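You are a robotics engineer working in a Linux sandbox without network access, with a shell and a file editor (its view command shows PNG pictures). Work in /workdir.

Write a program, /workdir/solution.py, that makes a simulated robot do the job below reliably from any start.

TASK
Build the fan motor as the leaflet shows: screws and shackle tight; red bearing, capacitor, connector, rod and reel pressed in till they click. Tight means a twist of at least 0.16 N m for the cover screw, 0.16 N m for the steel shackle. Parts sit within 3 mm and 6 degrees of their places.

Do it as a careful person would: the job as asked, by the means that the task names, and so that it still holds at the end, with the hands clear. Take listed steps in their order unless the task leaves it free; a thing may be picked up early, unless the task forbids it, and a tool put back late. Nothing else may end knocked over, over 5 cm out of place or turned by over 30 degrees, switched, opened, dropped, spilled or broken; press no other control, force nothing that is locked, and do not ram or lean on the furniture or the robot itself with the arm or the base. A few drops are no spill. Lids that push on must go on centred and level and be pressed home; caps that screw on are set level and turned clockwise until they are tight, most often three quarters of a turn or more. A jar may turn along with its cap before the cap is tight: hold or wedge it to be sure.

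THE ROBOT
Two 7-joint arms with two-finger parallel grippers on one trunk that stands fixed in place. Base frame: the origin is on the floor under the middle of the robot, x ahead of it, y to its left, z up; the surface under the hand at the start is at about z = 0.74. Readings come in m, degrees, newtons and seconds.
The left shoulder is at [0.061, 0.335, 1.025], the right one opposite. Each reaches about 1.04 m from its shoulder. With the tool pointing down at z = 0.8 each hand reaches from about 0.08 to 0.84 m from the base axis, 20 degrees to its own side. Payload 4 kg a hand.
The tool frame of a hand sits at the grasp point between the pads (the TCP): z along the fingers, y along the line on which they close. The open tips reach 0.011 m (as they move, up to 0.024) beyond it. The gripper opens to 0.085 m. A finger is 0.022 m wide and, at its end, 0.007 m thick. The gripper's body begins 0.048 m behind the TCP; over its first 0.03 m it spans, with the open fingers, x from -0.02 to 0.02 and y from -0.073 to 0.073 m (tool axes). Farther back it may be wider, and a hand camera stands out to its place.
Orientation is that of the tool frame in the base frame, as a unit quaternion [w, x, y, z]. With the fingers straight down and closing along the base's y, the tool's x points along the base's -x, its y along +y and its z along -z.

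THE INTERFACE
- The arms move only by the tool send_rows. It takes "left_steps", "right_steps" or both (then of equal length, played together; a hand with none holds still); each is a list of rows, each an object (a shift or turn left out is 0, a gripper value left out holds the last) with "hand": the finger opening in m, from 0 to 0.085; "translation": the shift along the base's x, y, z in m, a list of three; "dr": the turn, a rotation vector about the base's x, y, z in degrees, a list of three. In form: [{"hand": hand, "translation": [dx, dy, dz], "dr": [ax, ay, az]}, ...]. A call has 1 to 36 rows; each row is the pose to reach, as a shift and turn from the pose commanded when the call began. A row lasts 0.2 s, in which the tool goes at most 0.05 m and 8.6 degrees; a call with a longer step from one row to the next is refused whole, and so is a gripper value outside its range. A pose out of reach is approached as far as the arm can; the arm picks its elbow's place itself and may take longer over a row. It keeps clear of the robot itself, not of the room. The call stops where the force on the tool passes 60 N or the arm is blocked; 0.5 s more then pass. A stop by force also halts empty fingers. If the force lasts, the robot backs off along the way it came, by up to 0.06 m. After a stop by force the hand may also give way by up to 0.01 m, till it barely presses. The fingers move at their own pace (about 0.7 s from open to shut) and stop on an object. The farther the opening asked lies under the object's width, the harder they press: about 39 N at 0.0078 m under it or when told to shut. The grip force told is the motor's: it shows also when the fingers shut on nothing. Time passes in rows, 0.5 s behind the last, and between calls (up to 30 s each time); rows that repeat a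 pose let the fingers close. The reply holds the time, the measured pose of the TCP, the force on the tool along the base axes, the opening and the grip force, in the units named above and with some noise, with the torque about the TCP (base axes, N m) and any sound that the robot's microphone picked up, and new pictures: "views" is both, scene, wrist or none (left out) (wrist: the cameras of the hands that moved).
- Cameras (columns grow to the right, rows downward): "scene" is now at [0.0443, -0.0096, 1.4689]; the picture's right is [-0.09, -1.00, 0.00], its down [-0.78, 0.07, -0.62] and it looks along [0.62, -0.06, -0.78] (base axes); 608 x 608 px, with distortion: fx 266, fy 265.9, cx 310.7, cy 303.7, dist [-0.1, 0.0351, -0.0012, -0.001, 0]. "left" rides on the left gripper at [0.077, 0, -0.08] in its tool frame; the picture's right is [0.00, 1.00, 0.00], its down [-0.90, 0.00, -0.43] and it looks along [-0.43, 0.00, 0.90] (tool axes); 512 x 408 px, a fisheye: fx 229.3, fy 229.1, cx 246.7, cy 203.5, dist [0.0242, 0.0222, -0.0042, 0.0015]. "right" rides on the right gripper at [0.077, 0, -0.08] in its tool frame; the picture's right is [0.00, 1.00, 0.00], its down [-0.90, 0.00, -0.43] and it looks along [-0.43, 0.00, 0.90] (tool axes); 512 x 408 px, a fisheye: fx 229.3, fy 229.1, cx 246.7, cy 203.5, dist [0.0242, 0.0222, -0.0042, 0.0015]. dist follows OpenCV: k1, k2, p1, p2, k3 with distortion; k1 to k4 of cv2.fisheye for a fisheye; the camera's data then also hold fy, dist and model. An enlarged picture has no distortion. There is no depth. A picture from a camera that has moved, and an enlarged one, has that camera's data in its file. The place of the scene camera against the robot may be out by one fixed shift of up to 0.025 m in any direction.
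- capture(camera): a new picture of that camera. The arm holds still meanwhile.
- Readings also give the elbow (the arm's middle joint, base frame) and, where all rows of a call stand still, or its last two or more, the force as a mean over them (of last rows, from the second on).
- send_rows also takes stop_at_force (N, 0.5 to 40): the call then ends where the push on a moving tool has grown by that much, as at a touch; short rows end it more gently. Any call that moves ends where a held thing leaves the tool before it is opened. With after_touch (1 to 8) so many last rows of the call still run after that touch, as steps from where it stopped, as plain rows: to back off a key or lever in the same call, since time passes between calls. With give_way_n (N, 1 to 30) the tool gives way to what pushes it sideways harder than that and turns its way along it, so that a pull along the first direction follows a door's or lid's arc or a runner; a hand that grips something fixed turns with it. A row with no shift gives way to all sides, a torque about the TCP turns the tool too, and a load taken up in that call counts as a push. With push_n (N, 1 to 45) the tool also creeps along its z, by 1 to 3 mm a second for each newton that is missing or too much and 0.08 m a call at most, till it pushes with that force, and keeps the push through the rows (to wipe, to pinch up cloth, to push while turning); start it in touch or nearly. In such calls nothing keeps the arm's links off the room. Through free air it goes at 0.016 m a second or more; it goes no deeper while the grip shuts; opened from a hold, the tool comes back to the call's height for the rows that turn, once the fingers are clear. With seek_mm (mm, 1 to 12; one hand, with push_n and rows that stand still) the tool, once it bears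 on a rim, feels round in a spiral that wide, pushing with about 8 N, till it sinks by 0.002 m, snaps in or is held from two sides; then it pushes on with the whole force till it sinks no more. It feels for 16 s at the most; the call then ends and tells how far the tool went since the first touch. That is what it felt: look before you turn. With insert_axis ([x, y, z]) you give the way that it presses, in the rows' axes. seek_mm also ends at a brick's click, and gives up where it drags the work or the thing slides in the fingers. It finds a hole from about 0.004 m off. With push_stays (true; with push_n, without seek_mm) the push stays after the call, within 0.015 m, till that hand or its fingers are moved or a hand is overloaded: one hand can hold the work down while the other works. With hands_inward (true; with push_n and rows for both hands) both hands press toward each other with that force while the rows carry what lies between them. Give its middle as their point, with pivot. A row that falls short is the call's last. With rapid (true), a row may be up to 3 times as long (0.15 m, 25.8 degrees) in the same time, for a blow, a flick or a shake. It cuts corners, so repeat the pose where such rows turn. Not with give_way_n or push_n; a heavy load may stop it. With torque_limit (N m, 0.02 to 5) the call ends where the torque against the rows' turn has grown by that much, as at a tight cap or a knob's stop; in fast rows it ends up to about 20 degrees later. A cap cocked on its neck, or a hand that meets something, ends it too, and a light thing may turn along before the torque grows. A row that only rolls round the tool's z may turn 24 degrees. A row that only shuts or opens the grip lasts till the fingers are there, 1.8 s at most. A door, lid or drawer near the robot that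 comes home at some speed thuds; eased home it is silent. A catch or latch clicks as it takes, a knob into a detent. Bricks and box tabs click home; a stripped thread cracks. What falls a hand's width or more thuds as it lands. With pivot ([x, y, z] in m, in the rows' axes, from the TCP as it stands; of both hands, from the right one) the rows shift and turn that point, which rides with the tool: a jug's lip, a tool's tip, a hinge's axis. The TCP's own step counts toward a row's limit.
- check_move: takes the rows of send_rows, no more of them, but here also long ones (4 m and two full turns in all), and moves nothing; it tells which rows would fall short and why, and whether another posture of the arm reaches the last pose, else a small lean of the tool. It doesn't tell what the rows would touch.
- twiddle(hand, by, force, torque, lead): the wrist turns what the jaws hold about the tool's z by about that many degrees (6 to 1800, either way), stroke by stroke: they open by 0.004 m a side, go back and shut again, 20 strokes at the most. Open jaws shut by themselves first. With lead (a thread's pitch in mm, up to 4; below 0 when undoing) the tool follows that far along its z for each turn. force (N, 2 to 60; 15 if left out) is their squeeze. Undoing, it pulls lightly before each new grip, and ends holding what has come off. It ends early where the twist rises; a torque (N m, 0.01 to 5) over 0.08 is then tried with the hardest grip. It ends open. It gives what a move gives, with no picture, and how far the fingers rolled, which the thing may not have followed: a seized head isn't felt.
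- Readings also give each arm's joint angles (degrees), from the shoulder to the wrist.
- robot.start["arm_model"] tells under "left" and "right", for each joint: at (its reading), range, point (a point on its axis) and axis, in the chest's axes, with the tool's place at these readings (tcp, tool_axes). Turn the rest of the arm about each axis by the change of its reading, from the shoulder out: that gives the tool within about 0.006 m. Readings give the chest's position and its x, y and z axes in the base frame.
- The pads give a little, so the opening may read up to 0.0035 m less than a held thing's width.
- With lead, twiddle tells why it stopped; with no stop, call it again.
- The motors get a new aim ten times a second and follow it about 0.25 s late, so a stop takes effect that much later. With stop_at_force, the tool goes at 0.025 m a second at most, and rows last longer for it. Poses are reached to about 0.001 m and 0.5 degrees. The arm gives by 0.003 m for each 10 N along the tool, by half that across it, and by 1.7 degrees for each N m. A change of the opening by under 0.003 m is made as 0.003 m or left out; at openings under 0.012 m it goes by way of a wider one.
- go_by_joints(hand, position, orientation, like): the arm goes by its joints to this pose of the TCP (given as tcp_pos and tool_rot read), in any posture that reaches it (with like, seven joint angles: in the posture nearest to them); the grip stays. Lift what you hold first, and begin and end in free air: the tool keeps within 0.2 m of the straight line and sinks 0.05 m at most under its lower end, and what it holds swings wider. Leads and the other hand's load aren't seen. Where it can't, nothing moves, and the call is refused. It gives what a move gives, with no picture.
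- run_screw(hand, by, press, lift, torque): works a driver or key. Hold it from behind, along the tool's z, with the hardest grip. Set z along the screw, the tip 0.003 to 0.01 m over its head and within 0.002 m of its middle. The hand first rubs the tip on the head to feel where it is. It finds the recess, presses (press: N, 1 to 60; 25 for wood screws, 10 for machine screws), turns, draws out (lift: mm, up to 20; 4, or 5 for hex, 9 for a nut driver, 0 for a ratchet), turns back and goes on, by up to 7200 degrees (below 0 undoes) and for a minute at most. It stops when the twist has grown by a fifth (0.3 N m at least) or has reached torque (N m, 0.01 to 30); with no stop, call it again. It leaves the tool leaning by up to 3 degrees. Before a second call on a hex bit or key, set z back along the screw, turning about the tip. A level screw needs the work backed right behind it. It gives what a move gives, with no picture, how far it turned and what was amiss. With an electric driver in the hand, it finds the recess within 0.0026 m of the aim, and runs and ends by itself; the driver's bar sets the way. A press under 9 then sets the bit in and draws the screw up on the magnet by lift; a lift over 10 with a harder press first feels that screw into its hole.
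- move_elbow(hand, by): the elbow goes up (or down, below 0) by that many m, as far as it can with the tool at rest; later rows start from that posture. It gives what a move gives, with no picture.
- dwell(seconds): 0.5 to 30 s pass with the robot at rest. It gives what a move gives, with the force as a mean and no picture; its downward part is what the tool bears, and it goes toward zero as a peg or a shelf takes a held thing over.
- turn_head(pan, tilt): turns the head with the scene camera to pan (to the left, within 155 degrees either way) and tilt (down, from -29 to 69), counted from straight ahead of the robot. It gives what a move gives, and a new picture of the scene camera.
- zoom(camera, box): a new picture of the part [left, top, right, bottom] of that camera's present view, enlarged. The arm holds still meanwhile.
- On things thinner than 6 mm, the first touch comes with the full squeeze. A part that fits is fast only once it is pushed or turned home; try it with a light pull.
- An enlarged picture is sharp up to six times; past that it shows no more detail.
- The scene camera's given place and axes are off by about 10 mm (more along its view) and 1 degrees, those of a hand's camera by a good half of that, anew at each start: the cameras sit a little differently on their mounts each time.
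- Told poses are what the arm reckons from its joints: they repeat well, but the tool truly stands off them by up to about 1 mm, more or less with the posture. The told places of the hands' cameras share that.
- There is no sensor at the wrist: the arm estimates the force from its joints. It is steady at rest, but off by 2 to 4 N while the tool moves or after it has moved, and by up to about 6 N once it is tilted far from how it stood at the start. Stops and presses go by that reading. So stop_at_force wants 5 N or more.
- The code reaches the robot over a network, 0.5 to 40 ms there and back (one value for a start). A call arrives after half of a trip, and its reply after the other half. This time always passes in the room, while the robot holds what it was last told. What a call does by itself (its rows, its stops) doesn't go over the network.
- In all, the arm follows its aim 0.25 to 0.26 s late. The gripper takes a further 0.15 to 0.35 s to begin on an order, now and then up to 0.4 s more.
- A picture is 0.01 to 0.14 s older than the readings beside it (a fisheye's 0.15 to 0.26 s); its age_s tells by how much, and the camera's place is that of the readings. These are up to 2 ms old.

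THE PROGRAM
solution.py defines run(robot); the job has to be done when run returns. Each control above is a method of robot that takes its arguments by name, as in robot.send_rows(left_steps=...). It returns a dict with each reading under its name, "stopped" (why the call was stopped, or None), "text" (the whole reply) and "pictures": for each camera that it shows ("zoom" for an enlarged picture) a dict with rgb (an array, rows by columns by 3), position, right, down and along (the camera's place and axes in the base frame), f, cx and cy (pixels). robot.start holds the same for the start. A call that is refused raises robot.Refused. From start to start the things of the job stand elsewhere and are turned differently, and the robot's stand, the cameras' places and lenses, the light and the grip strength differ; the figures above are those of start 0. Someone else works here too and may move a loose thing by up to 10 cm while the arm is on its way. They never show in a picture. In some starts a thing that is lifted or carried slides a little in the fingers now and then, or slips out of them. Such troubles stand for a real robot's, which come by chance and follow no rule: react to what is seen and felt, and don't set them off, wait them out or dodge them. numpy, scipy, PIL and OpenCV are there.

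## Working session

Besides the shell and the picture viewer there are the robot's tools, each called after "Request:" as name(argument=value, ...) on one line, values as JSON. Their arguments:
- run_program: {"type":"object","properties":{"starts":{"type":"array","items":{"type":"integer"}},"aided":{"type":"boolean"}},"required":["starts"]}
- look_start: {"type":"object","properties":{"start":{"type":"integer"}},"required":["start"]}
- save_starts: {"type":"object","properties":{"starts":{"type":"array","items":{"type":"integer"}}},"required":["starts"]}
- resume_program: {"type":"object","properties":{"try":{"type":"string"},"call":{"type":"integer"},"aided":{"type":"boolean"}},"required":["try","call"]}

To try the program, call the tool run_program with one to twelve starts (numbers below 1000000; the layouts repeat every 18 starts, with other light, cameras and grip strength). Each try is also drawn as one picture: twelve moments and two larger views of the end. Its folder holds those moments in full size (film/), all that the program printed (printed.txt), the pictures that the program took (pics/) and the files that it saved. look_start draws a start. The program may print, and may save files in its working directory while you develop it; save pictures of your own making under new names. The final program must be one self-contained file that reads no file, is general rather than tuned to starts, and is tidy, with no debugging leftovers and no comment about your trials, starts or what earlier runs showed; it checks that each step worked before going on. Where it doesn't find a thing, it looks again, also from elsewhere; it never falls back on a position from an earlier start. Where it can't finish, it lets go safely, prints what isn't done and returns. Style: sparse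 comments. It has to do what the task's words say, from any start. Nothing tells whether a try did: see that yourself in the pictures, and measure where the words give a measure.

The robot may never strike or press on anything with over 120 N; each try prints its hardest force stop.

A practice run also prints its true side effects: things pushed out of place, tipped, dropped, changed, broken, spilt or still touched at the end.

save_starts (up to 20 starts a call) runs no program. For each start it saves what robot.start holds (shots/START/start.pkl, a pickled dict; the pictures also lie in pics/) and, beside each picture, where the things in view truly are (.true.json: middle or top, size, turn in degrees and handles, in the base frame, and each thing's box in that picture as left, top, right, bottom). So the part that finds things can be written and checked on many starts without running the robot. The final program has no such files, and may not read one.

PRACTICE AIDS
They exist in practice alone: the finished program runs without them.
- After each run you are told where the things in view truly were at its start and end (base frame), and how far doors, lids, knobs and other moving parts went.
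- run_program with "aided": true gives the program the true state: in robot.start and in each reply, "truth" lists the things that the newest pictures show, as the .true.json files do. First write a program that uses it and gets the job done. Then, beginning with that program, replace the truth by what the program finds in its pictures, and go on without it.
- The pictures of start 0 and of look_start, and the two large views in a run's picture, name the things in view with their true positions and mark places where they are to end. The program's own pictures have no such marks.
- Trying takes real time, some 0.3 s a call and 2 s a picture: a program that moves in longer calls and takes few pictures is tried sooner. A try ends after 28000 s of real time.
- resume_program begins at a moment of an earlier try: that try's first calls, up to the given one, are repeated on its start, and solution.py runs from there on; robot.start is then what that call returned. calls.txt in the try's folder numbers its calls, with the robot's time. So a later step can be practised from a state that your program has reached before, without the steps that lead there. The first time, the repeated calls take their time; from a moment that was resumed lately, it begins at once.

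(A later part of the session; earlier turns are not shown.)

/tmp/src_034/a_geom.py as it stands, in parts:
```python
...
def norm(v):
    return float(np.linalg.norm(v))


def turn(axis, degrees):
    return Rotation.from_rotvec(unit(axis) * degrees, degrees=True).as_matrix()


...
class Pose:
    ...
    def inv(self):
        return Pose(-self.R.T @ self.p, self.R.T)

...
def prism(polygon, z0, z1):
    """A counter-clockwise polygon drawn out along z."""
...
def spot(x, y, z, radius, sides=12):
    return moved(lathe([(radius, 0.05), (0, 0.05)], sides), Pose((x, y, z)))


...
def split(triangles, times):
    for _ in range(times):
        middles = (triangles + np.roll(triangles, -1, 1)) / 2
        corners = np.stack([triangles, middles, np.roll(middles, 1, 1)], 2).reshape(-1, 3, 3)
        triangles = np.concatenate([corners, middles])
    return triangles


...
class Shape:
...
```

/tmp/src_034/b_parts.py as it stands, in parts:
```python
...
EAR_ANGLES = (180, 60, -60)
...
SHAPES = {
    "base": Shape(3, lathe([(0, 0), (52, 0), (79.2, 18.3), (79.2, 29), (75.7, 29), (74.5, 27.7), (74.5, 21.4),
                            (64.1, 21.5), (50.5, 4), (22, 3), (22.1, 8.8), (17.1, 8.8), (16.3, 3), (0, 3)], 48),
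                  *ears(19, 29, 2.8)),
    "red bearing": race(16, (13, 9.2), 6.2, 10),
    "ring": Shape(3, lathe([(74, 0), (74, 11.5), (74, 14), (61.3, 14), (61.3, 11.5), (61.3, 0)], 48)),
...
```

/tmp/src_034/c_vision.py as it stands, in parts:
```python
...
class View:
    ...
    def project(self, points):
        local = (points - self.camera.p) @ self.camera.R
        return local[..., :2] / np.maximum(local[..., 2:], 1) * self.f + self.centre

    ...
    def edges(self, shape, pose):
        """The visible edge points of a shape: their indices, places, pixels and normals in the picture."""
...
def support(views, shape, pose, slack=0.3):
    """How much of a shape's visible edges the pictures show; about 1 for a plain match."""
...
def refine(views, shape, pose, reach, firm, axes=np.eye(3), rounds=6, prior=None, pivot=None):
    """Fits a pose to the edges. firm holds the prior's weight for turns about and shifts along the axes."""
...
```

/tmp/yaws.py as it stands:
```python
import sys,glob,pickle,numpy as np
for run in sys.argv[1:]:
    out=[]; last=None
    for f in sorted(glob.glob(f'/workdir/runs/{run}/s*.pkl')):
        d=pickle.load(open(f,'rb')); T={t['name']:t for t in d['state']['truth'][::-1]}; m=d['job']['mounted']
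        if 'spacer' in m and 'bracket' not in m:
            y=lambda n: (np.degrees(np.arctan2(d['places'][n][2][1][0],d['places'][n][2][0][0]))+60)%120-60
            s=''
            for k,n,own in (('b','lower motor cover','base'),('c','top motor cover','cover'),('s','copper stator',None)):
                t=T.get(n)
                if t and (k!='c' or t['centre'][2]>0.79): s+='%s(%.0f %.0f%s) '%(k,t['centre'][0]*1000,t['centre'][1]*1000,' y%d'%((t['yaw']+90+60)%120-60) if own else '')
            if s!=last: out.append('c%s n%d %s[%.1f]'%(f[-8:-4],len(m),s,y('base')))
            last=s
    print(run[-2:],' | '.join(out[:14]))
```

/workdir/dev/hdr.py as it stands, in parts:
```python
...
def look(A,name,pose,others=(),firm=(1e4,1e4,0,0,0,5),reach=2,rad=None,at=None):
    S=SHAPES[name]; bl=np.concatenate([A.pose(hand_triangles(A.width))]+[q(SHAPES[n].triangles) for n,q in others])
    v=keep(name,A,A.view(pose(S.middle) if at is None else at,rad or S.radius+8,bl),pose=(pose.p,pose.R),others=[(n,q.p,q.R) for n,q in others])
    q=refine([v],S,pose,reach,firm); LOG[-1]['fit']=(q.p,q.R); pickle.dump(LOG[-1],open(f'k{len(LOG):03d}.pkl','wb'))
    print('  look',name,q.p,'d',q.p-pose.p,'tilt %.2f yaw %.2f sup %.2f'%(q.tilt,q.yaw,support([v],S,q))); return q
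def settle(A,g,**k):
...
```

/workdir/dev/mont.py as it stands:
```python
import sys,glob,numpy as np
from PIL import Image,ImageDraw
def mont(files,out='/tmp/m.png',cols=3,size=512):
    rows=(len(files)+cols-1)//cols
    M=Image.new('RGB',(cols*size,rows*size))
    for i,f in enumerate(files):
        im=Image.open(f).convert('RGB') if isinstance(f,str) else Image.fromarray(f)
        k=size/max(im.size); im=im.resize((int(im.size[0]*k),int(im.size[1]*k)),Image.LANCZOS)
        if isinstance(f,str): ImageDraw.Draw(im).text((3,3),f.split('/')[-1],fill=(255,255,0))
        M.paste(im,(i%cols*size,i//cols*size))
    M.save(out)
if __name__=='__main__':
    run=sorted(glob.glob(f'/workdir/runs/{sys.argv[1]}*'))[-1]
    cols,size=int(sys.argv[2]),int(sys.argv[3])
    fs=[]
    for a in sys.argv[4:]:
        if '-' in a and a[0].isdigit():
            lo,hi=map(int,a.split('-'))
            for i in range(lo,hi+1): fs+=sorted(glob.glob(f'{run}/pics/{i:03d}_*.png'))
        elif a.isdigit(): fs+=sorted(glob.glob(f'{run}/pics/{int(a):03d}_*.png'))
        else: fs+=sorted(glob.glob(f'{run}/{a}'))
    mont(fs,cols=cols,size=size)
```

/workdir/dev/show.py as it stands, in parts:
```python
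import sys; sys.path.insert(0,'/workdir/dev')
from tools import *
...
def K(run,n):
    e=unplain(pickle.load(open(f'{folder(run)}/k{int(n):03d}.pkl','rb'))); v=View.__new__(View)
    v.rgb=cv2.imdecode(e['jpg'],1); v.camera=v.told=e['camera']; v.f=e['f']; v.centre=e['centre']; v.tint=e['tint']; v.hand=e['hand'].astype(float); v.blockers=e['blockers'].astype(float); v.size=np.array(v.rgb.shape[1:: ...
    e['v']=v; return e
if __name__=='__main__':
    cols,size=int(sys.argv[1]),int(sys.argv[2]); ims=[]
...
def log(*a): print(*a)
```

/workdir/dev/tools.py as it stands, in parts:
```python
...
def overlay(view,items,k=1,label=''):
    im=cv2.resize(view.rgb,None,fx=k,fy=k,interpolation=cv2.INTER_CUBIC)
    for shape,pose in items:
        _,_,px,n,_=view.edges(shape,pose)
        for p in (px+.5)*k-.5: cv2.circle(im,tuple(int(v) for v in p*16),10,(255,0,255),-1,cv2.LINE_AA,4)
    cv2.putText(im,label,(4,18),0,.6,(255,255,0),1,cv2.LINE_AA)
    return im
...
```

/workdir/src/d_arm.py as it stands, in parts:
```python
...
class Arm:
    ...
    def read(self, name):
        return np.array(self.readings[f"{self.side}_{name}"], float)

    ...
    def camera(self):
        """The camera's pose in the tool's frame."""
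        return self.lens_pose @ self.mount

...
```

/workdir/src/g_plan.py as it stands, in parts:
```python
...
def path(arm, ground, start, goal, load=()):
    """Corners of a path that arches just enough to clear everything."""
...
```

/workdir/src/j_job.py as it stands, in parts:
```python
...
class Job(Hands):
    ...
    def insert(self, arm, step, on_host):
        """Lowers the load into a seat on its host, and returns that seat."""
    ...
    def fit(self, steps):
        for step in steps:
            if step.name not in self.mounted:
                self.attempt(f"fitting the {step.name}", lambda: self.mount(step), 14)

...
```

View /tmp/m.png

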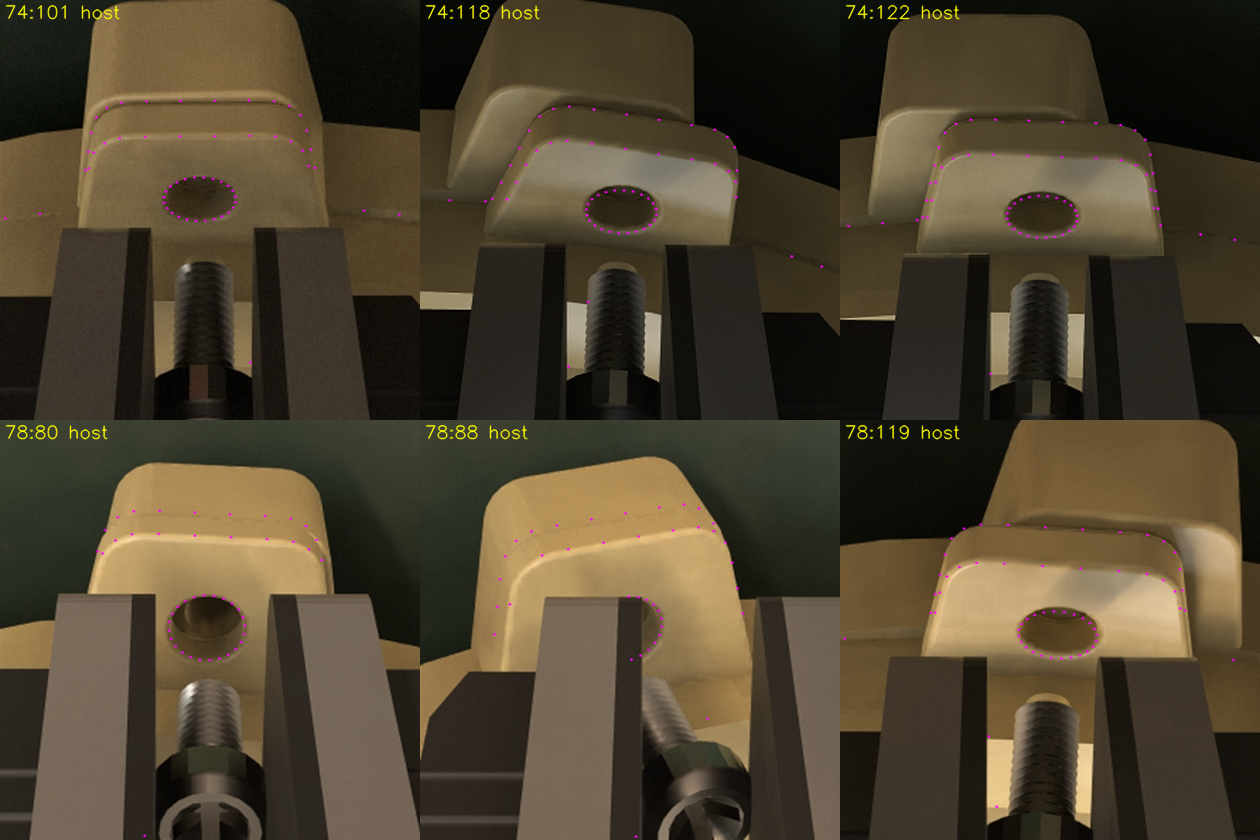

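```bash
cd /workdir; awk '/== fitting the cover/{p=1} p' runs/041_start78/log.txt | awk '{print}' | head -120 | grep -vE "gauge|in hand|recheck|touch|held" | awk '{$2=""; print}' | sed -E 's/\[ +/[/g; s/ +\]/]/g; s/fitting the //' | tr -s ' ' | cut -c1-140; python3 /tmp/yaws.py 041_start78 041_start74
```

```text
421s k64 == cover
430s k64 likeness 1.05 0
430s k64 study cover True [571.3 -363.9 770.] t0 err [-0.7 1.1 1.] T t0 y-90.0 z752
430s k66 misfit cover 76.26 [93.9 -274.2 -28.9] 0.00 0.11 False
430s k66 plan cover right True 48.20 [0. 0. 46.7] [-0. -0. -1.] [-0. -0. -1.] [484.7 -89.6 781.4]
445s k67 grip cover 46.50 48.20 [579.5 -364.2 798.9] [-0. -0. -1.] [583.5 -370.6 770.] t0 err [12.5 -5.6 -0.] T t0 y-90.0 z752
450s k68 motor [-0.7 1.4 -0.] -0.02 0.73
463s k70 settled [0.1 0.2 13.] [-0.1 0. 0.2] [487.8 -94.3 811.9] t0 err [11.8 -6.3 0.9] T t0 y-90.0 z793
464s k70 lowered 7 [0.1 -0.6 4.1] 4 5.50 [0.2 -1. -3.2]
466s k70 settled [0.1 -0.2 3.8] [0.3 -0.1 -0.2] [487.8 -94.5 802.7] t0 err [11.8 -6.5 0.7] T t0 y-90.0 z785
468s k70 lowered 7 [0.1 -0.2 0.1] -3 1.80 [0.1 -1. -2.9]
470s k70 == cover
475s k70 likeness 0.89 0.80
475s k70 study cover True [476.4 -87.1 798.7] t0 err [0.4 0.9 0.7] T t0 y-90.0 z781
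475s k72 misfit cover 0.36 [-0.3 1.3 -0.2] 0.13 -0.15 False
475s k72 == screw 1
485s k72 likeness 0.70 0
485s k72 study screw 1 True [444.9 -298.7 760.4] t0 err [0.9 1.3 0.4] T t0 y-90.0 z752
485s k74 misfit screw 1 53.51 [-82.8 -137.5 -26.1] 0.00 -2.16 False
485s k74 plan screw 1 right True 9.00 [-7. 0. 33.5] [-0. 0. -1.] [0. 0. -1.] [525.3 -14. 778.4]
502s k75 grip screw 1 9.30 9.00 [451.2 -300.2 785.9] [0. -0. -1.] [444.3 -300. 760.4] t0 err [0.3 -0. 0.4] T t1 y-90.0 z752
507s k76 motor [1.2 -1.5 0.] 0.25 0.29
511s k78 sounded 0.20 [0.6 -0.5 0.2] [520.4 -12.5 793.7] t0 err [0.4 -0.5 0.7] T t2 y-25.0 z785
518s k79 host cover [0.7 0.8 -0.] 1.18 0.09
524s k80 hop 0.00 0.00 0.23 [-0.4 -0.2 3.] 4.27 [0.8 -0.3 1.]
526s k80 == screw 1
531s k80 host seen cover [0.1 -0.4 0.] -1.09
531s k80 likeness 0.47 0.23
531s k80 study screw 1 True [528.8 -18.3 786.9] t26 err [0.8 -2.3 -1.1] T t34 y-25.0 z778
531s k82 misfit screw 1 1.76 [-1.5 -4.7 1.3] 26.47 15.47 False
531s k82 plan screw 1 right True 9.00 [-2.1 0. 36.7] [-0.3 0.1 -0.9] [0.1 0.2 -1.] [526.9 -14.5 778.4]
545s k83 grip screw 1 9.60 9.00 [541.6 -14.2 812.2] [-0.3 0.1 -0.9] [528.4 -19. 786.9] t26 err [0.4 -2. -1.1] T t37 y-24.0 z778
550s k84 motor [-0.6 -0.7 0.] -0.16 0.31
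553s k86 sounded -0.13 [-1. -0.2 0.1] [520.7 -12.5 793.3] t0 err [0.7 -0.5 0.3] T t3 y-23.0 z785
560s k87 host cover [0.6 0.6 -0.] 1.02 0.07
568s k88 hop 0.00 0.00 0.23 [0.6 -0.5 2.8] 1.90 [-0.6 -1. -1.]
569s k88 hop 0.00 0.00 0.23 [0.8 -0.3 2.7] 1.90 [-1.9 -2. 5.]
572s k88 hop 0.90 0.00 0.23 [-0.3 1.3 3.2] 1.90 [0.1 -1.4 -1.2]
573s k88 hop 0.90 0.00 0.23 [0.2 0.9 2.6] 1.90 [-1.1 -2.7 6.2]
575s k88 hop -0.00 0.80 0.23 [0.9 0.3 2.6] 1.90 [-0.1 -0.4 -0.9]
576s k88 hop -0.00 0.80 0.23 [1.2 0.3 2.2] 1.90 [-1.5 -1.7 5.1]
579s k88 hop 0.00 -0.80 0.23 [0.2 -0.1 2.3] 1.90 [-0.1 -0.8 -0.5]
580s k88 hop 0.00 -0.80 0.23 [0.5 -0. 2.] 1.90 [-1.4 -1.8 5.4]
582s k88 hop 0.90 0.80 0.23 [-0.3 1.2 2.5] 1.90 [-0.4 -0.9 -0.4]
583s k88 hop 0.90 0.80 0.23 [-0.1 1.2 2.2] 1.90 [-1.9 -1.9 5.3]
586s k88 hop 0.90 -0.80 0.23 [-0.2 -0.1 2.2] 1.90 [0.4 0.3 -0.7]
587s k88 hop 0.90 -0.80 0.23 [-0. -0.1 1.9] 1.90 [-0.9 -0.8 5.3]
590s k88 == screw 1
594s k88 host seen cover [-1.3 0.1 0.] -0.40
594s k88 likeness 0.48 0.18
594s k88 study screw 1 True [530.1 -15.7 789.3] t85 err [1.1 0.3 1.3] T t68 y10.0 z779
594s k90 misfit screw 1 5.64 [-4. 2.7 10.1] 84.58 -39.15 True
594s k90 plan screw 1 right False 16.30 [-20.6 -8.5 11.8] [0. 0.2 -1.] [0.2 0.1 -1.] [499.9 144.3 754.6]
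622s k92 grip screw 1 4.70 16.30 [535.2 -17.2 814.4] [0.1 0.2 -1.] [531. -16.2 789.3] t85 err [2. -0.2 1.3] T t71 y-42.0 z781
622s k92 TROUBLE screw 1 the fingers did not close on the screw 1
624s k92 off [-1.6 2.7 -3.3]
625s k92 == screw 1
629s k92 host seen cover [-1.1 0.8 0.] 0.12
629s k92 likeness 0.48 0.19
629s k92 study screw 1 True [530.9 -15.8 789.1] t81 err [1.9 -0.8 1.1] T t75 y-84.0 z781
629s k94 misfit screw 1 5.43 [-2.5 3.8 9.5] 81.46 -72.31 False
629s k94 plan screw 1 right False 16.30 [-22. 3.2 12.1] [-0.1 -0. -1.] [0.1 0.1 -1.] [499.9 144.3 754.6]
652s k96 grip screw 1 8.70 16.30 [537.9 -8.6 811.9] [-0.1 -0. -1.] [529.7 -14.7 789.1] t81 err [2.7 -0.7 1.1] T t51 y-56.0 z778
652s k96 TROUBLE screw 1 the fingers did not close on the screw 1
655s k96 off [-1.4 -0.2 -2.7]
656s k96 == screw 1
660s k96 host seen cover [-4.8 2.9 0.] 2.50
660s k96 likeness 0.55 0.18
660s k96 study screw 1 True [531.5 -15.8 791.4] t54 err [4.5 -1.8 3.4] T t54 y-52.0 z779
660s k98 misfit screw 1 3.57 [-1.4 1.6 8.2] 53.61 -17.32 False
660s k98 plan screw 1 right True 9.00 [-16.5 0. 29.9] [-0.5 0.1 -0.9] [-0.2 0.4 -0.9] [529.6 -161.9 778.4]
687s k100 grip screw 1 8.40 9.00 [537.6 -12.3 815.4] [-0.5 0.1 -0.9] [527.9 -12.8 791.4] t54 err [0.9 1.2 3.4] T t68 y-56.0 z780
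697s k101 motor [-3.6 -1. 0.] 3.01 0.52
697s k103 TROUBLE screw 1 the fingers are in the way of the screw
706s k104 put [0.4 0.4 1.7]
708s k104 == screw 1
716s k104 likeness 0.56 0
716s k104 study screw 1 True [505.2 -216.9 756.] t80 err [0.2 1.1 1.] T t78 y157.0 z748
716s k106 misfit screw 1 20.02 [-23.1 -64.2 -23.8] 79.73 85.34 False
716s k106 plan screw 1 right False 9.00 [-19.1 0. 16.9] [-0. 0. -1.] [0. -0. -1.] [499.9 144.3 754.6]
736s k108 grip screw 1 8.70 9.00 [503.2 -212. 776.3] [-0. 0. -1.] [504.7 -217.2 756.] t80 err [-0.3 0.8 0.] T t78 y158.0 z749
751s k110 put [-0.4 -0.3 1.5]
753s k110 == screw 1
765s k110 likeness 0.62 0
78 c0259 n5 b(476 -90 y0) s(483 -90) [1.1] | c0326 n6 b(476 -90 y0) c(476 -88 y0) s(483 -90) [1.1] | c0417 n7 b(477 -90 y0) c(476 -88 y1) s(484 -90) [1.2] | c0463 n7 b(477 -90 y0) c(476 -88 y2) s(484 -90) [1.2] | c0502 n7 b(477 -90 y0) c(476 -88 y3) s(484 -90) [4.2] | c0706 n7 b(477 -89 y1) c(477 -88 y4) s(484 -89) [5.4] | c0864 n7 b(477 -89 y1) c(479 -90 y5) s(485 -89) [6.0] | c1087 n8 b(478 -89 y2) c(479 -89 y7) s(485 -89) [7.2] | c1201 n8 b(478 -89 y1) c(478 -88 y7) s(485 -88) [8.7] | c1306 n8 b(478 -88 y1) c(477 -88 y8) s(485 -88) [8.9]
74 c0291 n5 s(434 60) [-1.1] | c0389 n6 c(424 61 y-2) s(433 60) [-1.6] | c0678 n8 c(424 61 y-2) s(433 61) [-1.6] | c0833 n8 c(426 63 y-3) s(434 61) [-2.2] | c0987 n8 c(425 63 y-2) s(434 62) [-2.3] | c1231 n8 c(425 64 y-2) s(434 62) [-2.1] | c1303 n8 c(426 64 y-2) s(434 62) [-2.2] | c1374 n8 c(426 64 y-2) s(434 63) [-2.4] | c1430 n8 c(428 62 y-3) s(435 61) [-2.4] | c1592 n9 c(428 62 y-3) s(435 62) [-2.5] | c1614 n9 c(428 63 y-3) s(435 62) [-2.5]
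```

```bash
cd /workdir; sed -n '/^class Shape/,$p' src/a_geom.py; grep -n "def spot" -A8 src/a_geom.py; grep -n "def prism" -A14 src/a_geom.py; grep -n "def overlay" -A16 dev/tools.py; ls runs | tail -40 | tr '\n' ' '
```

```text
class Shape:
    def __init__(self, spacing, *solids):
        self.solids = solids
        self.triangles = np.concatenate([s.triangles for s in solids])
        edges, sharp = np.concatenate([s.edges for s in solids]), np.concatenate([s.sharp for s in solids])
        along = edges[:, 1] - edges[:, 0]
        length = np.linalg.norm(along, axis=1)
        count = np.maximum(1, np.round(length / spacing)).astype(int)
        self.source = which = np.repeat(np.arange(len(edges)), count)
        share = np.concatenate([(np.arange(c) + 0.5) / c for c in count])
        self.points = edges[which, 0] + share[:, None] * along[which]
        self.tangents, self.normals, self.sharp = unit(along)[which], edges[which, 2:], sharp[which]
        self.lengths = (length / count)[which]
        self.corners = np.unique(self.triangles.reshape(-1, 3).round(2), axis=0)
        self.low, self.high = self.corners.min(0), self.corners.max(0)
        areas = np.linalg.norm(normals_of(self.triangles), axis=1)
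        self.area, self.middle = areas.sum() / 2, Z * np.average(self.triangles[..., 2].mean(1), weights=areas)
        self.skin = np.vstack([self.corners[::len(self.corners) // 200 + 1], self.points[::len(self.points) // 200 + 1]])
        self.radius = np.linalg.norm(self.corners - self.middle, axis=1).max()

    def outline(self, eye):
        """The indices of the edge points that show from the eye, given in the shape's frame."""
        front = np.einsum("ikj,ij->ik", self.normals, eye - self.points) > 0
        shown = np.flatnonzero(np.where(self.sharp, front.any(1), front[:, 0] != front[:, 1]))
        return shown[~hidden(self.points[shown], eye, self.triangles)]
148:def spot(x, y, z, radius, sides=12):
149-    return moved(lathe([(radius, 0.05), (0, 0.05)], sides), Pose((x, y, z)))
150-
151-
152-def moved(solid, pose):
153-    edges = np.concatenate([pose(solid.edges[:, :2]), solid.edges[:, 2:] @ pose.R.T], 1)
154-    return Solid(pose(solid.triangles), edges, solid.sharp)
155-
156-
127:def prism(polygon, z0, z1):
128-    """A counter-clockwise polygon drawn out along z."""
129-    polygon = np.array(polygon, float)
130-    low, high = (np.c_[polygon, np.full(len(polygon), z)] for z in (z0, z1))
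131-    low2, high2 = np.roll(low, -1, 0), np.roll(high, -1, 0)
132-    n = unit(np.cross(low2 - low, Z))
133-    up = np.tile(Z, (len(n), 1))
134-    cap = [t for t in Delaunay(polygon).simplices
135-           if cv2.pointPolygonTest(polygon.astype(np.float32), tuple(polygon[t].mean(0)), False) > 0]
136-    cap = np.array(cap)
137-    triangles = np.concatenate([np.stack([low, low2, high2], 1), np.stack([low, high2, high], 1),
138-                                high[cap], low[cap[:, ::-1]]])
139-    edges = np.concatenate([np.stack([low, low2, n, -up], 1), np.stack([high, high2, n, up], 1),
140-                            np.stack([low, high, n, np.roll(n, 1, 0)], 1)])
141-    return Solid(triangles, edges, np.einsum("ij,ij->i", edges[:, 2], edges[:, 3]) < 0.8)
12:def overlay(view,items,k=1,label=''):
13-    im=cv2.resize(view.rgb,None,fx=k,fy=k,interpolation=cv2.INTER_CUBIC)
14-    for shape,pose in items:
15-        _,_,px,n,_=view.edges(shape,pose)
16-        for p in (px+.5)*k-.5: cv2.circle(im,tuple(int(v) for v in p*16),10,(255,0,255),-1,cv2.LINE_AA,4)
17-    cv2.putText(im,label,(4,18),0,.6,(255,255,0),1,cv2.LINE_AA)
18-    return im
19-def plane_img(view,o,u,v,half,size=600,grid=10):
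20-    g=(np.arange(size)-size/2)*2*half/size
21-    P=np.array(o)+g[None,:,None]*u-g[:,None,None]*v
22-    im=cv2.remap(view.rgb,view.project(P).astype(np.float32),None,cv2.INTER_CUBIC)
23-    ov=im.copy()
24-    for t in np.arange(-(half//grid)*grid,half+.01,grid):
25-        q=int(round(size/2+t*size/2/half))
26-        cv2.line(ov,(q,0),(q,size),(0,255,255)); cv2.line(ov,(0,q),(size,q),(0,255,255))
27-    im=cv2.addWeighted(im,.7,ov,.3,0)
28-    for t in np.arange(-(half//grid)*grid,half+.01,grid):
033_start42 033_start44 033_start45 033_start46 033_start47 033_start48 033_start49 033_start51 034_start54 034_start55 034_start56 034_start58 034_start59 034_start61 034_start62 034_start66 034_start68 034_start69 034_start70 034_start71 035_start54 036_start55 036_start68 036_start70 037_start61 038_start61 039_start61 040_start61 041_start72 041_start73 041_start74 041_start75 041_start76 041_start78 041_start80 041_start81 041_start82 041_start83 041_start84 041_start85 
```

```bash
cd /workdir; cat > /tmp/ear.py <<'E'
import sys; sys.path.insert(0,'/workdir/dev')
from show import *
import re
def cases(pattern):
    for f in sorted(glob.glob(f'/workdir/runs/{pattern}/log.txt')):
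        run=f.split('/')[-2]; L=open(f).read().splitlines()
        for i,l in enumerate(L):
            if 'host cover' in l:
                k=int(l.split()[2][1:])+1; hops=[]
                for m in L[i+1:]:
                    if ' hop ' not in m: break
                    t=m.split('hop')[1].replace('[',' ').replace(']',' ').split(); hops.append([float(x) for x in t[:7]])
                yield run,k,hops
def ear_shape(z0,z1,hole,side):
    e=prism([(x-85,y) for x,y in side]+[(x-85,-y) for x,y in side[::-1]],z0,z1)
    return Shape(0.8,e,spot(0,0,z1,hole,24))
if __name__=='__main__':
    side=[(77.5, -11.7), (91, -9.45), (92.6, -8.7), (93.6, -7.4), (93.9, -6)]
    LO,UP=ear_shape(-10,0,2.8,side),ear_shape(0,4,3.25,side)
    ims=[]
    for run,k,hops in cases(sys.argv[1]):
        e=K(run,k); v=e['v']; cover=e['items'][0][1]
        ears=[cover@Pose(85*turn(Z,a)@X,turn(Z,a)) for a in EAR_ANGLES]
        ear=min(ears,key=lambda q:norm(v.project(q.p)-v.size/2))
        # blockers: hand + load only (drop base triangles)
        B=v.blockers; B=B[B[...,2].min(1)>cover.p[2]+11]
        v.blockers=B
        up=refine([v],UP,ear,1.2,(1e3,1e3,0.01,0.02,0.02,100))
        v.blockers=np.concatenate([B,up(UP.triangles)+0.0,cover(SHAPES['cover'].solids[0].triangles)])
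        fits=[refine([v],LO,up@Pose((b,a,0)),1.2,(1e3,1e3,1,0.02,0.02,100),rounds=4) for a in range(-8,9,2) for b in (-3,-1,1,3)]
        sc=[support([v],LO,q) for q in fits]; lo=fits[int(np.argmax(sc))]
        off=up.inv()(lo.p)
        ok=hops and hops[-1][5]<min(hops[-1][6],2.3)
        print(run[:3],run[-2:],k,'d %.1f %.1f'%tuple(ear.inv()(up.p)[1::-1]),'along %.1f out %.1f'%(off[1],off[0]),'sup %.2f'%max(sc),'| n',len(hops),'last',hops and hops[-1][:2],hops and hops[-1][5],'OK' if ok else 'no')
        v.blockers=B; im=overlay(v,[(UP,up)],420/max(v.size),f'{run[-2:]}:{k}')
        v.blockers=np.concatenate([B,up(UP.triangles),cover(SHAPES['cover'].solids[0].triangles)])
        _,_,px,_,_=v.edges(LO,lo); kk=420/max(v.size)
        for p in (px+.5)*kk-.5: cv2.circle(im,tuple(int(x) for x in p*16),14,(0,255,255),-1,cv2.LINE_AA,4)
        ims.append(im)
    pickle.dump(ims,open('/tmp/ears.pkl','wb'))
    mont(ims[:12],cols=4,size=340)
E
OMP_NUM_THREADS=1 python3 /tmp/ear.py '041_start7[2-8]'
```

```text
041 72 110 d 0.1 -0.0 along 1.4 out 2.0 sup 0.42 | n 3 last [0.9, -0.0] 0.8 OK
041 72 127 d -0.0 0.2 along -0.7 out 1.0 sup 0.47 | n 5 last [-0.0, -0.8] 1.0 OK
041 72 185 d -0.0 0.0 along -0.9 out 2.4 sup 0.50 | n 2 last [0.0, 0.0] 0.0 OK
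041 73 85 d 0.0 0.1 along -1.0 out 0.9 sup 0.07 | n 1 last [0.0, 0.0] 0.1 OK
041 73 102 d 0.0 -0.0 along -0.5 out 2.2 sup 0.53 | n 1 last [0.0, 0.0] 0.0 OK
041 73 118 d 0.0 0.0 along -1.4 out 1.9 sup 0.44 | n 1 last [0.0, 0.0] 0.7 OK
041 74 101 d 0.0 0.0 along 0.1 out 2.4 sup 0.32 | n 1 last [0.0, 0.0] 0.0 OK
041 74 118 d -0.0 0.1 along 4.7 out 3.4 sup 0.33 | n 20 last [-1.8, 0.0] 2.9 no
041 74 122 d 0.0 0.0 along 5.3 out 3.0 sup 0.46 | n 20 last [-1.8, 0.0] 2.7 no
041 74 126 d 0.0 0.0 along 5.4 out 3.1 sup 0.48 | n 20 last [-1.8, -0.0] 2.8 no
041 74 135 d -0.0 -0.1 along 4.0 out 1.9 sup 0.06 | n 20 last [-1.8, 0.0] 2.9 no
041 74 139 d 0.0 -0.1 along 5.0 out 2.4 sup 0.06 | n 20 last [-1.8, 0.0] 2.7 no
041 74 143 d 0.0 -0.0 along 6.2 out 2.6 sup 0.06 | n 20 last [-1.8, 0.0] 2.8 no
041 74 152 d 0.0 0.3 along 3.3 out 1.4 sup 0.11 | n 20 last [-1.8, -0.0] 2.6 no
041 74 156 d 0.1 0.3 along 5.0 out 1.7 sup 0.13 | n 20 last [-1.8, -0.0] 2.7 no
041 74 160 d 0.0 0.3 along 5.3 out 1.6 sup 0.13 | n 20 last [-1.8, 0.0] 2.9 no
041 74 169 d 0.0 0.3 along 5.4 out 1.5 sup 0.13 | n 2 last [0.0, 0.0] 6.7 no
041 74 173 d -0.0 0.3 along 5.4 out 1.6 sup 0.11 | n 20 last [-1.8, -0.0] 2.9 no
041 74 177 d 0.0 0.2 along 5.5 out 1.3 sup 0.14 | n 20 last [-1.8, -0.0] 3.1 no
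041 74 186 d 0.0 0.7 along 4.0 out -3.4 sup 0.09 | n 20 last [-1.8, 0.0] 2.9 no
041 74 190 d 0.0 0.8 along 4.4 out -3.3 sup 0.11 | n 20 last [-1.8, 0.0] 2.6 no
041 74 201 d -0.1 0.6 along 5.1 out -2.9 sup 0.12 | n 20 last [-1.8, 0.0] 2.6 no
041 74 212 d 0.0 0.8 along 5.3 out -2.7 sup 0.13 | n 20 last [-1.8, 0.0] 3.6 no
041 74 223 d -0.0 -0.0 along 4.7 out 2.7 sup 0.08 | n 2 last [0.0, 0.0] 13.8 no
041 74 240 d -0.0 0.0 along 0.1 out 2.1 sup 0.55 | n 1 last [0.0, 0.0] -0.2 OK
041 74 257 d 0.0 0.0 along 2.1 out 2.0 sup 0.40 | n 2 last [0.0, 0.0] 2.4 no
041 75 80 d 0.0 0.1 along -0.7 out 0.8 sup 0.06 | n 1 last [0.0, 0.0] 0.2 OK
041 75 97 d 0.0 -0.0 along -0.0 out 1.7 sup 0.47 | n 2 last [0.0, 0.0] 6.3 no
041 75 101 d 0.1 -0.0 along -0.0 out 2.2 sup 0.41 | n 1 last [0.0, 0.0] 2.0 OK
041 75 126 d -0.1 0.0 along 0.6 out 1.9 sup 0.45 | n 7 last [-0.0, -0.8] -0.1 OK
041 76 106 d -0.0 -0.0 along 1.5 out 1.6 sup 0.44 | n 7 last [0.9, -0.0] -0.0 OK
041 76 127 d 0.1 -0.1 along -0.8 out 0.5 sup 0.39 | n 1 last [0.0, 0.0] -0.2 OK
041 78 80 d 0.0 -0.0 along -0.9 out -0.4 sup 0.35 | n 1 last [0.0, 0.0] 3.0 no
041 78 88 d 0.0 -0.0 along -0.4 out -0.5 sup 0.42 | n 12 last [0.9, -0.8] 1.9 no
041 78 119 d -0.1 0.1 along -4.7 out 1.5 sup 0.31 | n 20 last [1.8, -0.0] 2.6 no
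041 78 123 d -0.0 0.0 along -4.8 out 3.3 sup 0.29 | n 20 last [1.8, -0.0] 2.4 no
041 78 127 d 0.1 0.0 along -5.8 out 2.8 sup 0.26 | n 20 last [1.8, 0.0] 2.6 no
041 78 136 d -0.0 0.4 along -3.2 out 0.9 sup 0.09 | n 20 last [1.8, -0.0] 2.7 no
041 78 140 d 0.0 0.2 along -5.0 out -0.3 sup 0.11 | n 20 last [1.8, 0.0] 2.7 no
041 78 144 d 0.0 0.4 along -5.8 out -0.3 sup 0.10 | n 20 last [1.8, -0.0] 2.5 no
041 78 160 d 0.0 0.2 along -7.1 out 0.4 sup 0.10 | n 1 last [0.0, 0.0] 2.8 no
041 78 170 d 0.0 0.0 along -8.0 out -1.4 sup 0.13 | n 20 last [1.8, -0.0] 2.7 no
041 78 174 d 0.0 0.0 along -8.5 out -1.1 sup 0.10 | n 20 last [1.8, 0.0] 2.7 no
041 78 178 d 0.0 0.0 along -8.6 out -1.1 sup 0.11 | n 20 last [1.8, -0.0] 2.9 no
041 78 187 d 0.0 -0.1 along -7.0 out -1.0 sup 0.21 | n 20 last [1.8, 0.0] 2.5 no
041 78 191 d -0.0 -0.1 along -8.3 out -1.1 sup 0.17 | n 20 last [1.8, -0.0] 2.7 no
041 78 202 d 0.0 -0.1 along -9.3 out -1.4 sup 0.16 | n 20 last [1.8, -0.0] 2.6 no
041 78 206 d -0.2 0.2 along -4.4 out -1.8 sup 0.08 | n 19 last [1.8, 0.0] -1.2 OK
```

View /tmp/m.png

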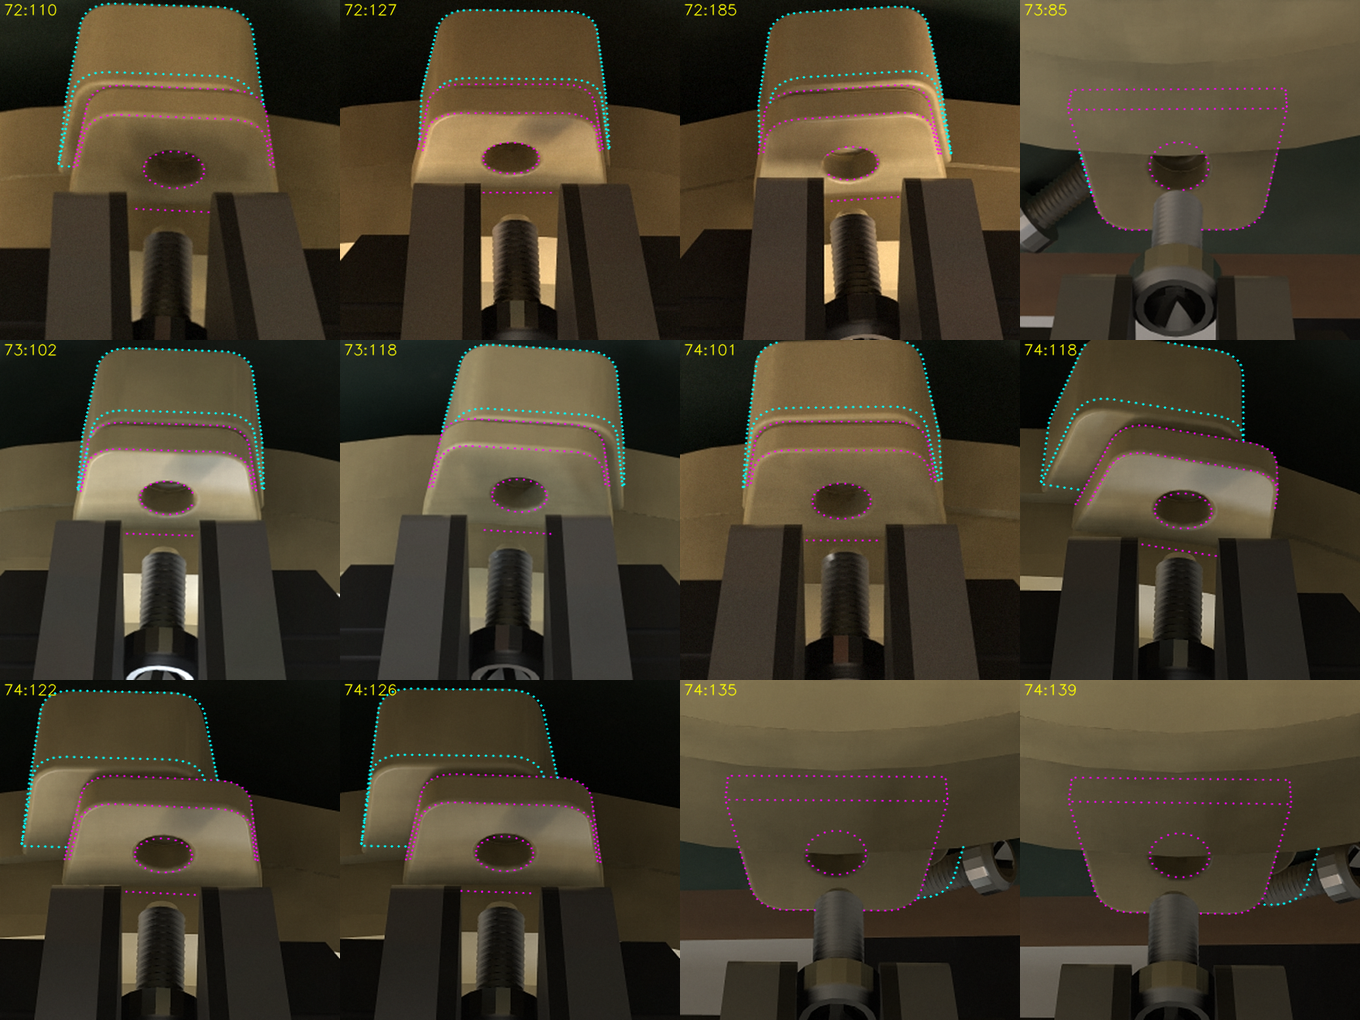

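```bash
cd /workdir; cat > /tmp/ear2.py <<'E'
sys_path=__import__('sys').path; sys_path.insert(0,'/tmp')
from ear import *
side=[(77.5, -11.7), (91, -9.45), (92.6, -8.7), (93.6, -7.4), (93.9, -6)]
UP=ear_shape(0,4,3.25,side)
data=[]
for run,k,hops in cases('041_start[78][2345]'):
    e=K(run,k); v=e['v']; cover=e['items'][0][1]
    ear=min([cover@Pose(85*turn(Z,a)@X,turn(Z,a)) for a in EAR_ANGLES],key=lambda q:norm(v.project(q.p)-v.size/2))
    if (v.camera.p-ear.p)@ear.R[:,0]<20 or len(data)>15: continue
    B=v.blockers; B=B[B[...,2].min(1)>cover.p[2]+11]; v.blockers=B
    up=refine([v],UP,ear,1.2,(1e3,1e3,0.01,0.02,0.02,100))
    v.blockers=np.concatenate([B,up(UP.triangles),cover(SHAPES['cover'].solids[0].triangles)])
    data.append((v,up))
for h,w in itertools.product((11,11.5,12,12.5,13),(0,0.3)):
    LO=ear_shape(-h,0,2.8,[(x,y-w) for x,y in side]); S=[];O=[]
    for v,up in data:
        fits=[refine([v],LO,up@Pose((b,a,0)),1.2,(1e3,1e3,1,0.02,0.02,100),rounds=4) for a in (0,2,-2,5) for b in (0,1.5)]
        sc=[support([v],LO,q,0.15) for q in fits]; S.append(max(sc)); O.append(up.inv()(fits[int(np.argmax(sc))].p)[0])
    print(h,w,'%.3f'%np.mean(S),np.round(O,1))
E
OMP_NUM_THREADS=1 python3 /tmp/ear2.py
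```

```text
11 0 0.394 [ 1.  -0.1  1.3  1.1  0.8  1.3  2.3  1.9  2.1  1.1  1.   0.7  1.   0.9  0.9 -0.4]
11 0.3 0.310 [-0.  -0.2 -0.1 -0.   0.8 -0.   0.1  0.8  2.  -0.   1.   0.7 -0.  -0.   0.9 -0.4]
11.5 0 0.369 [ 0.6 -0.7  0.8  0.7  0.3 -0.   2.   1.4  1.6  0.6  0.7  0.2  0.1  0.3  0.5 -0.7]
11.5 0.3 0.310 [-0.  -0.8 -0.1 -0.   0.2 -0.   0.1  1.3  1.6 -0.   0.6  0.  -0.   0.   0.  -0.7]
12 0 0.384 [ 0.  -1.2  0.2  0.1 -0.1  0.   1.5  0.9  1.1  0.   0.1 -0.2 -0.  -0.1 -0.  -1. ]
12 0.3 0.352 [-0.  -1.4 -0.  -0.  -0.3  0.   1.4  0.9  1.1  0.  -0.  -0.3 -0.6 -0.2 -0.  -1. ]
12.5 0 0.324 [-0.4  1.3 -0.3 -0.4 -0.7 -0.   1.2  0.5  0.7 -0.5 -0.3 -0.7  0.  -0.7 -0.6 -1.3]
12.5 0.3 0.334 [-0.5 -1.9 -0.3 -0.5 -0.8 -0.2  1.   0.4  0.6 -0.5 -0.4 -0.8 -0.1 -0.8 -0.6 -1.4]
13 0 0.303 [-0.   1.2 -0.8 -0.9  0.  -0.   0.6 -0.1  0.1  0.  -0.8 -0.  -0.   0.   0.8 -0.3]
13 0.3 0.346 [-0.  -2.5 -0.8 -1.  -1.3 -0.1  0.  -0.1 -0.  -1.1 -0.9 -1.3 -0.  -1.3 -1.1 -1.7]
```

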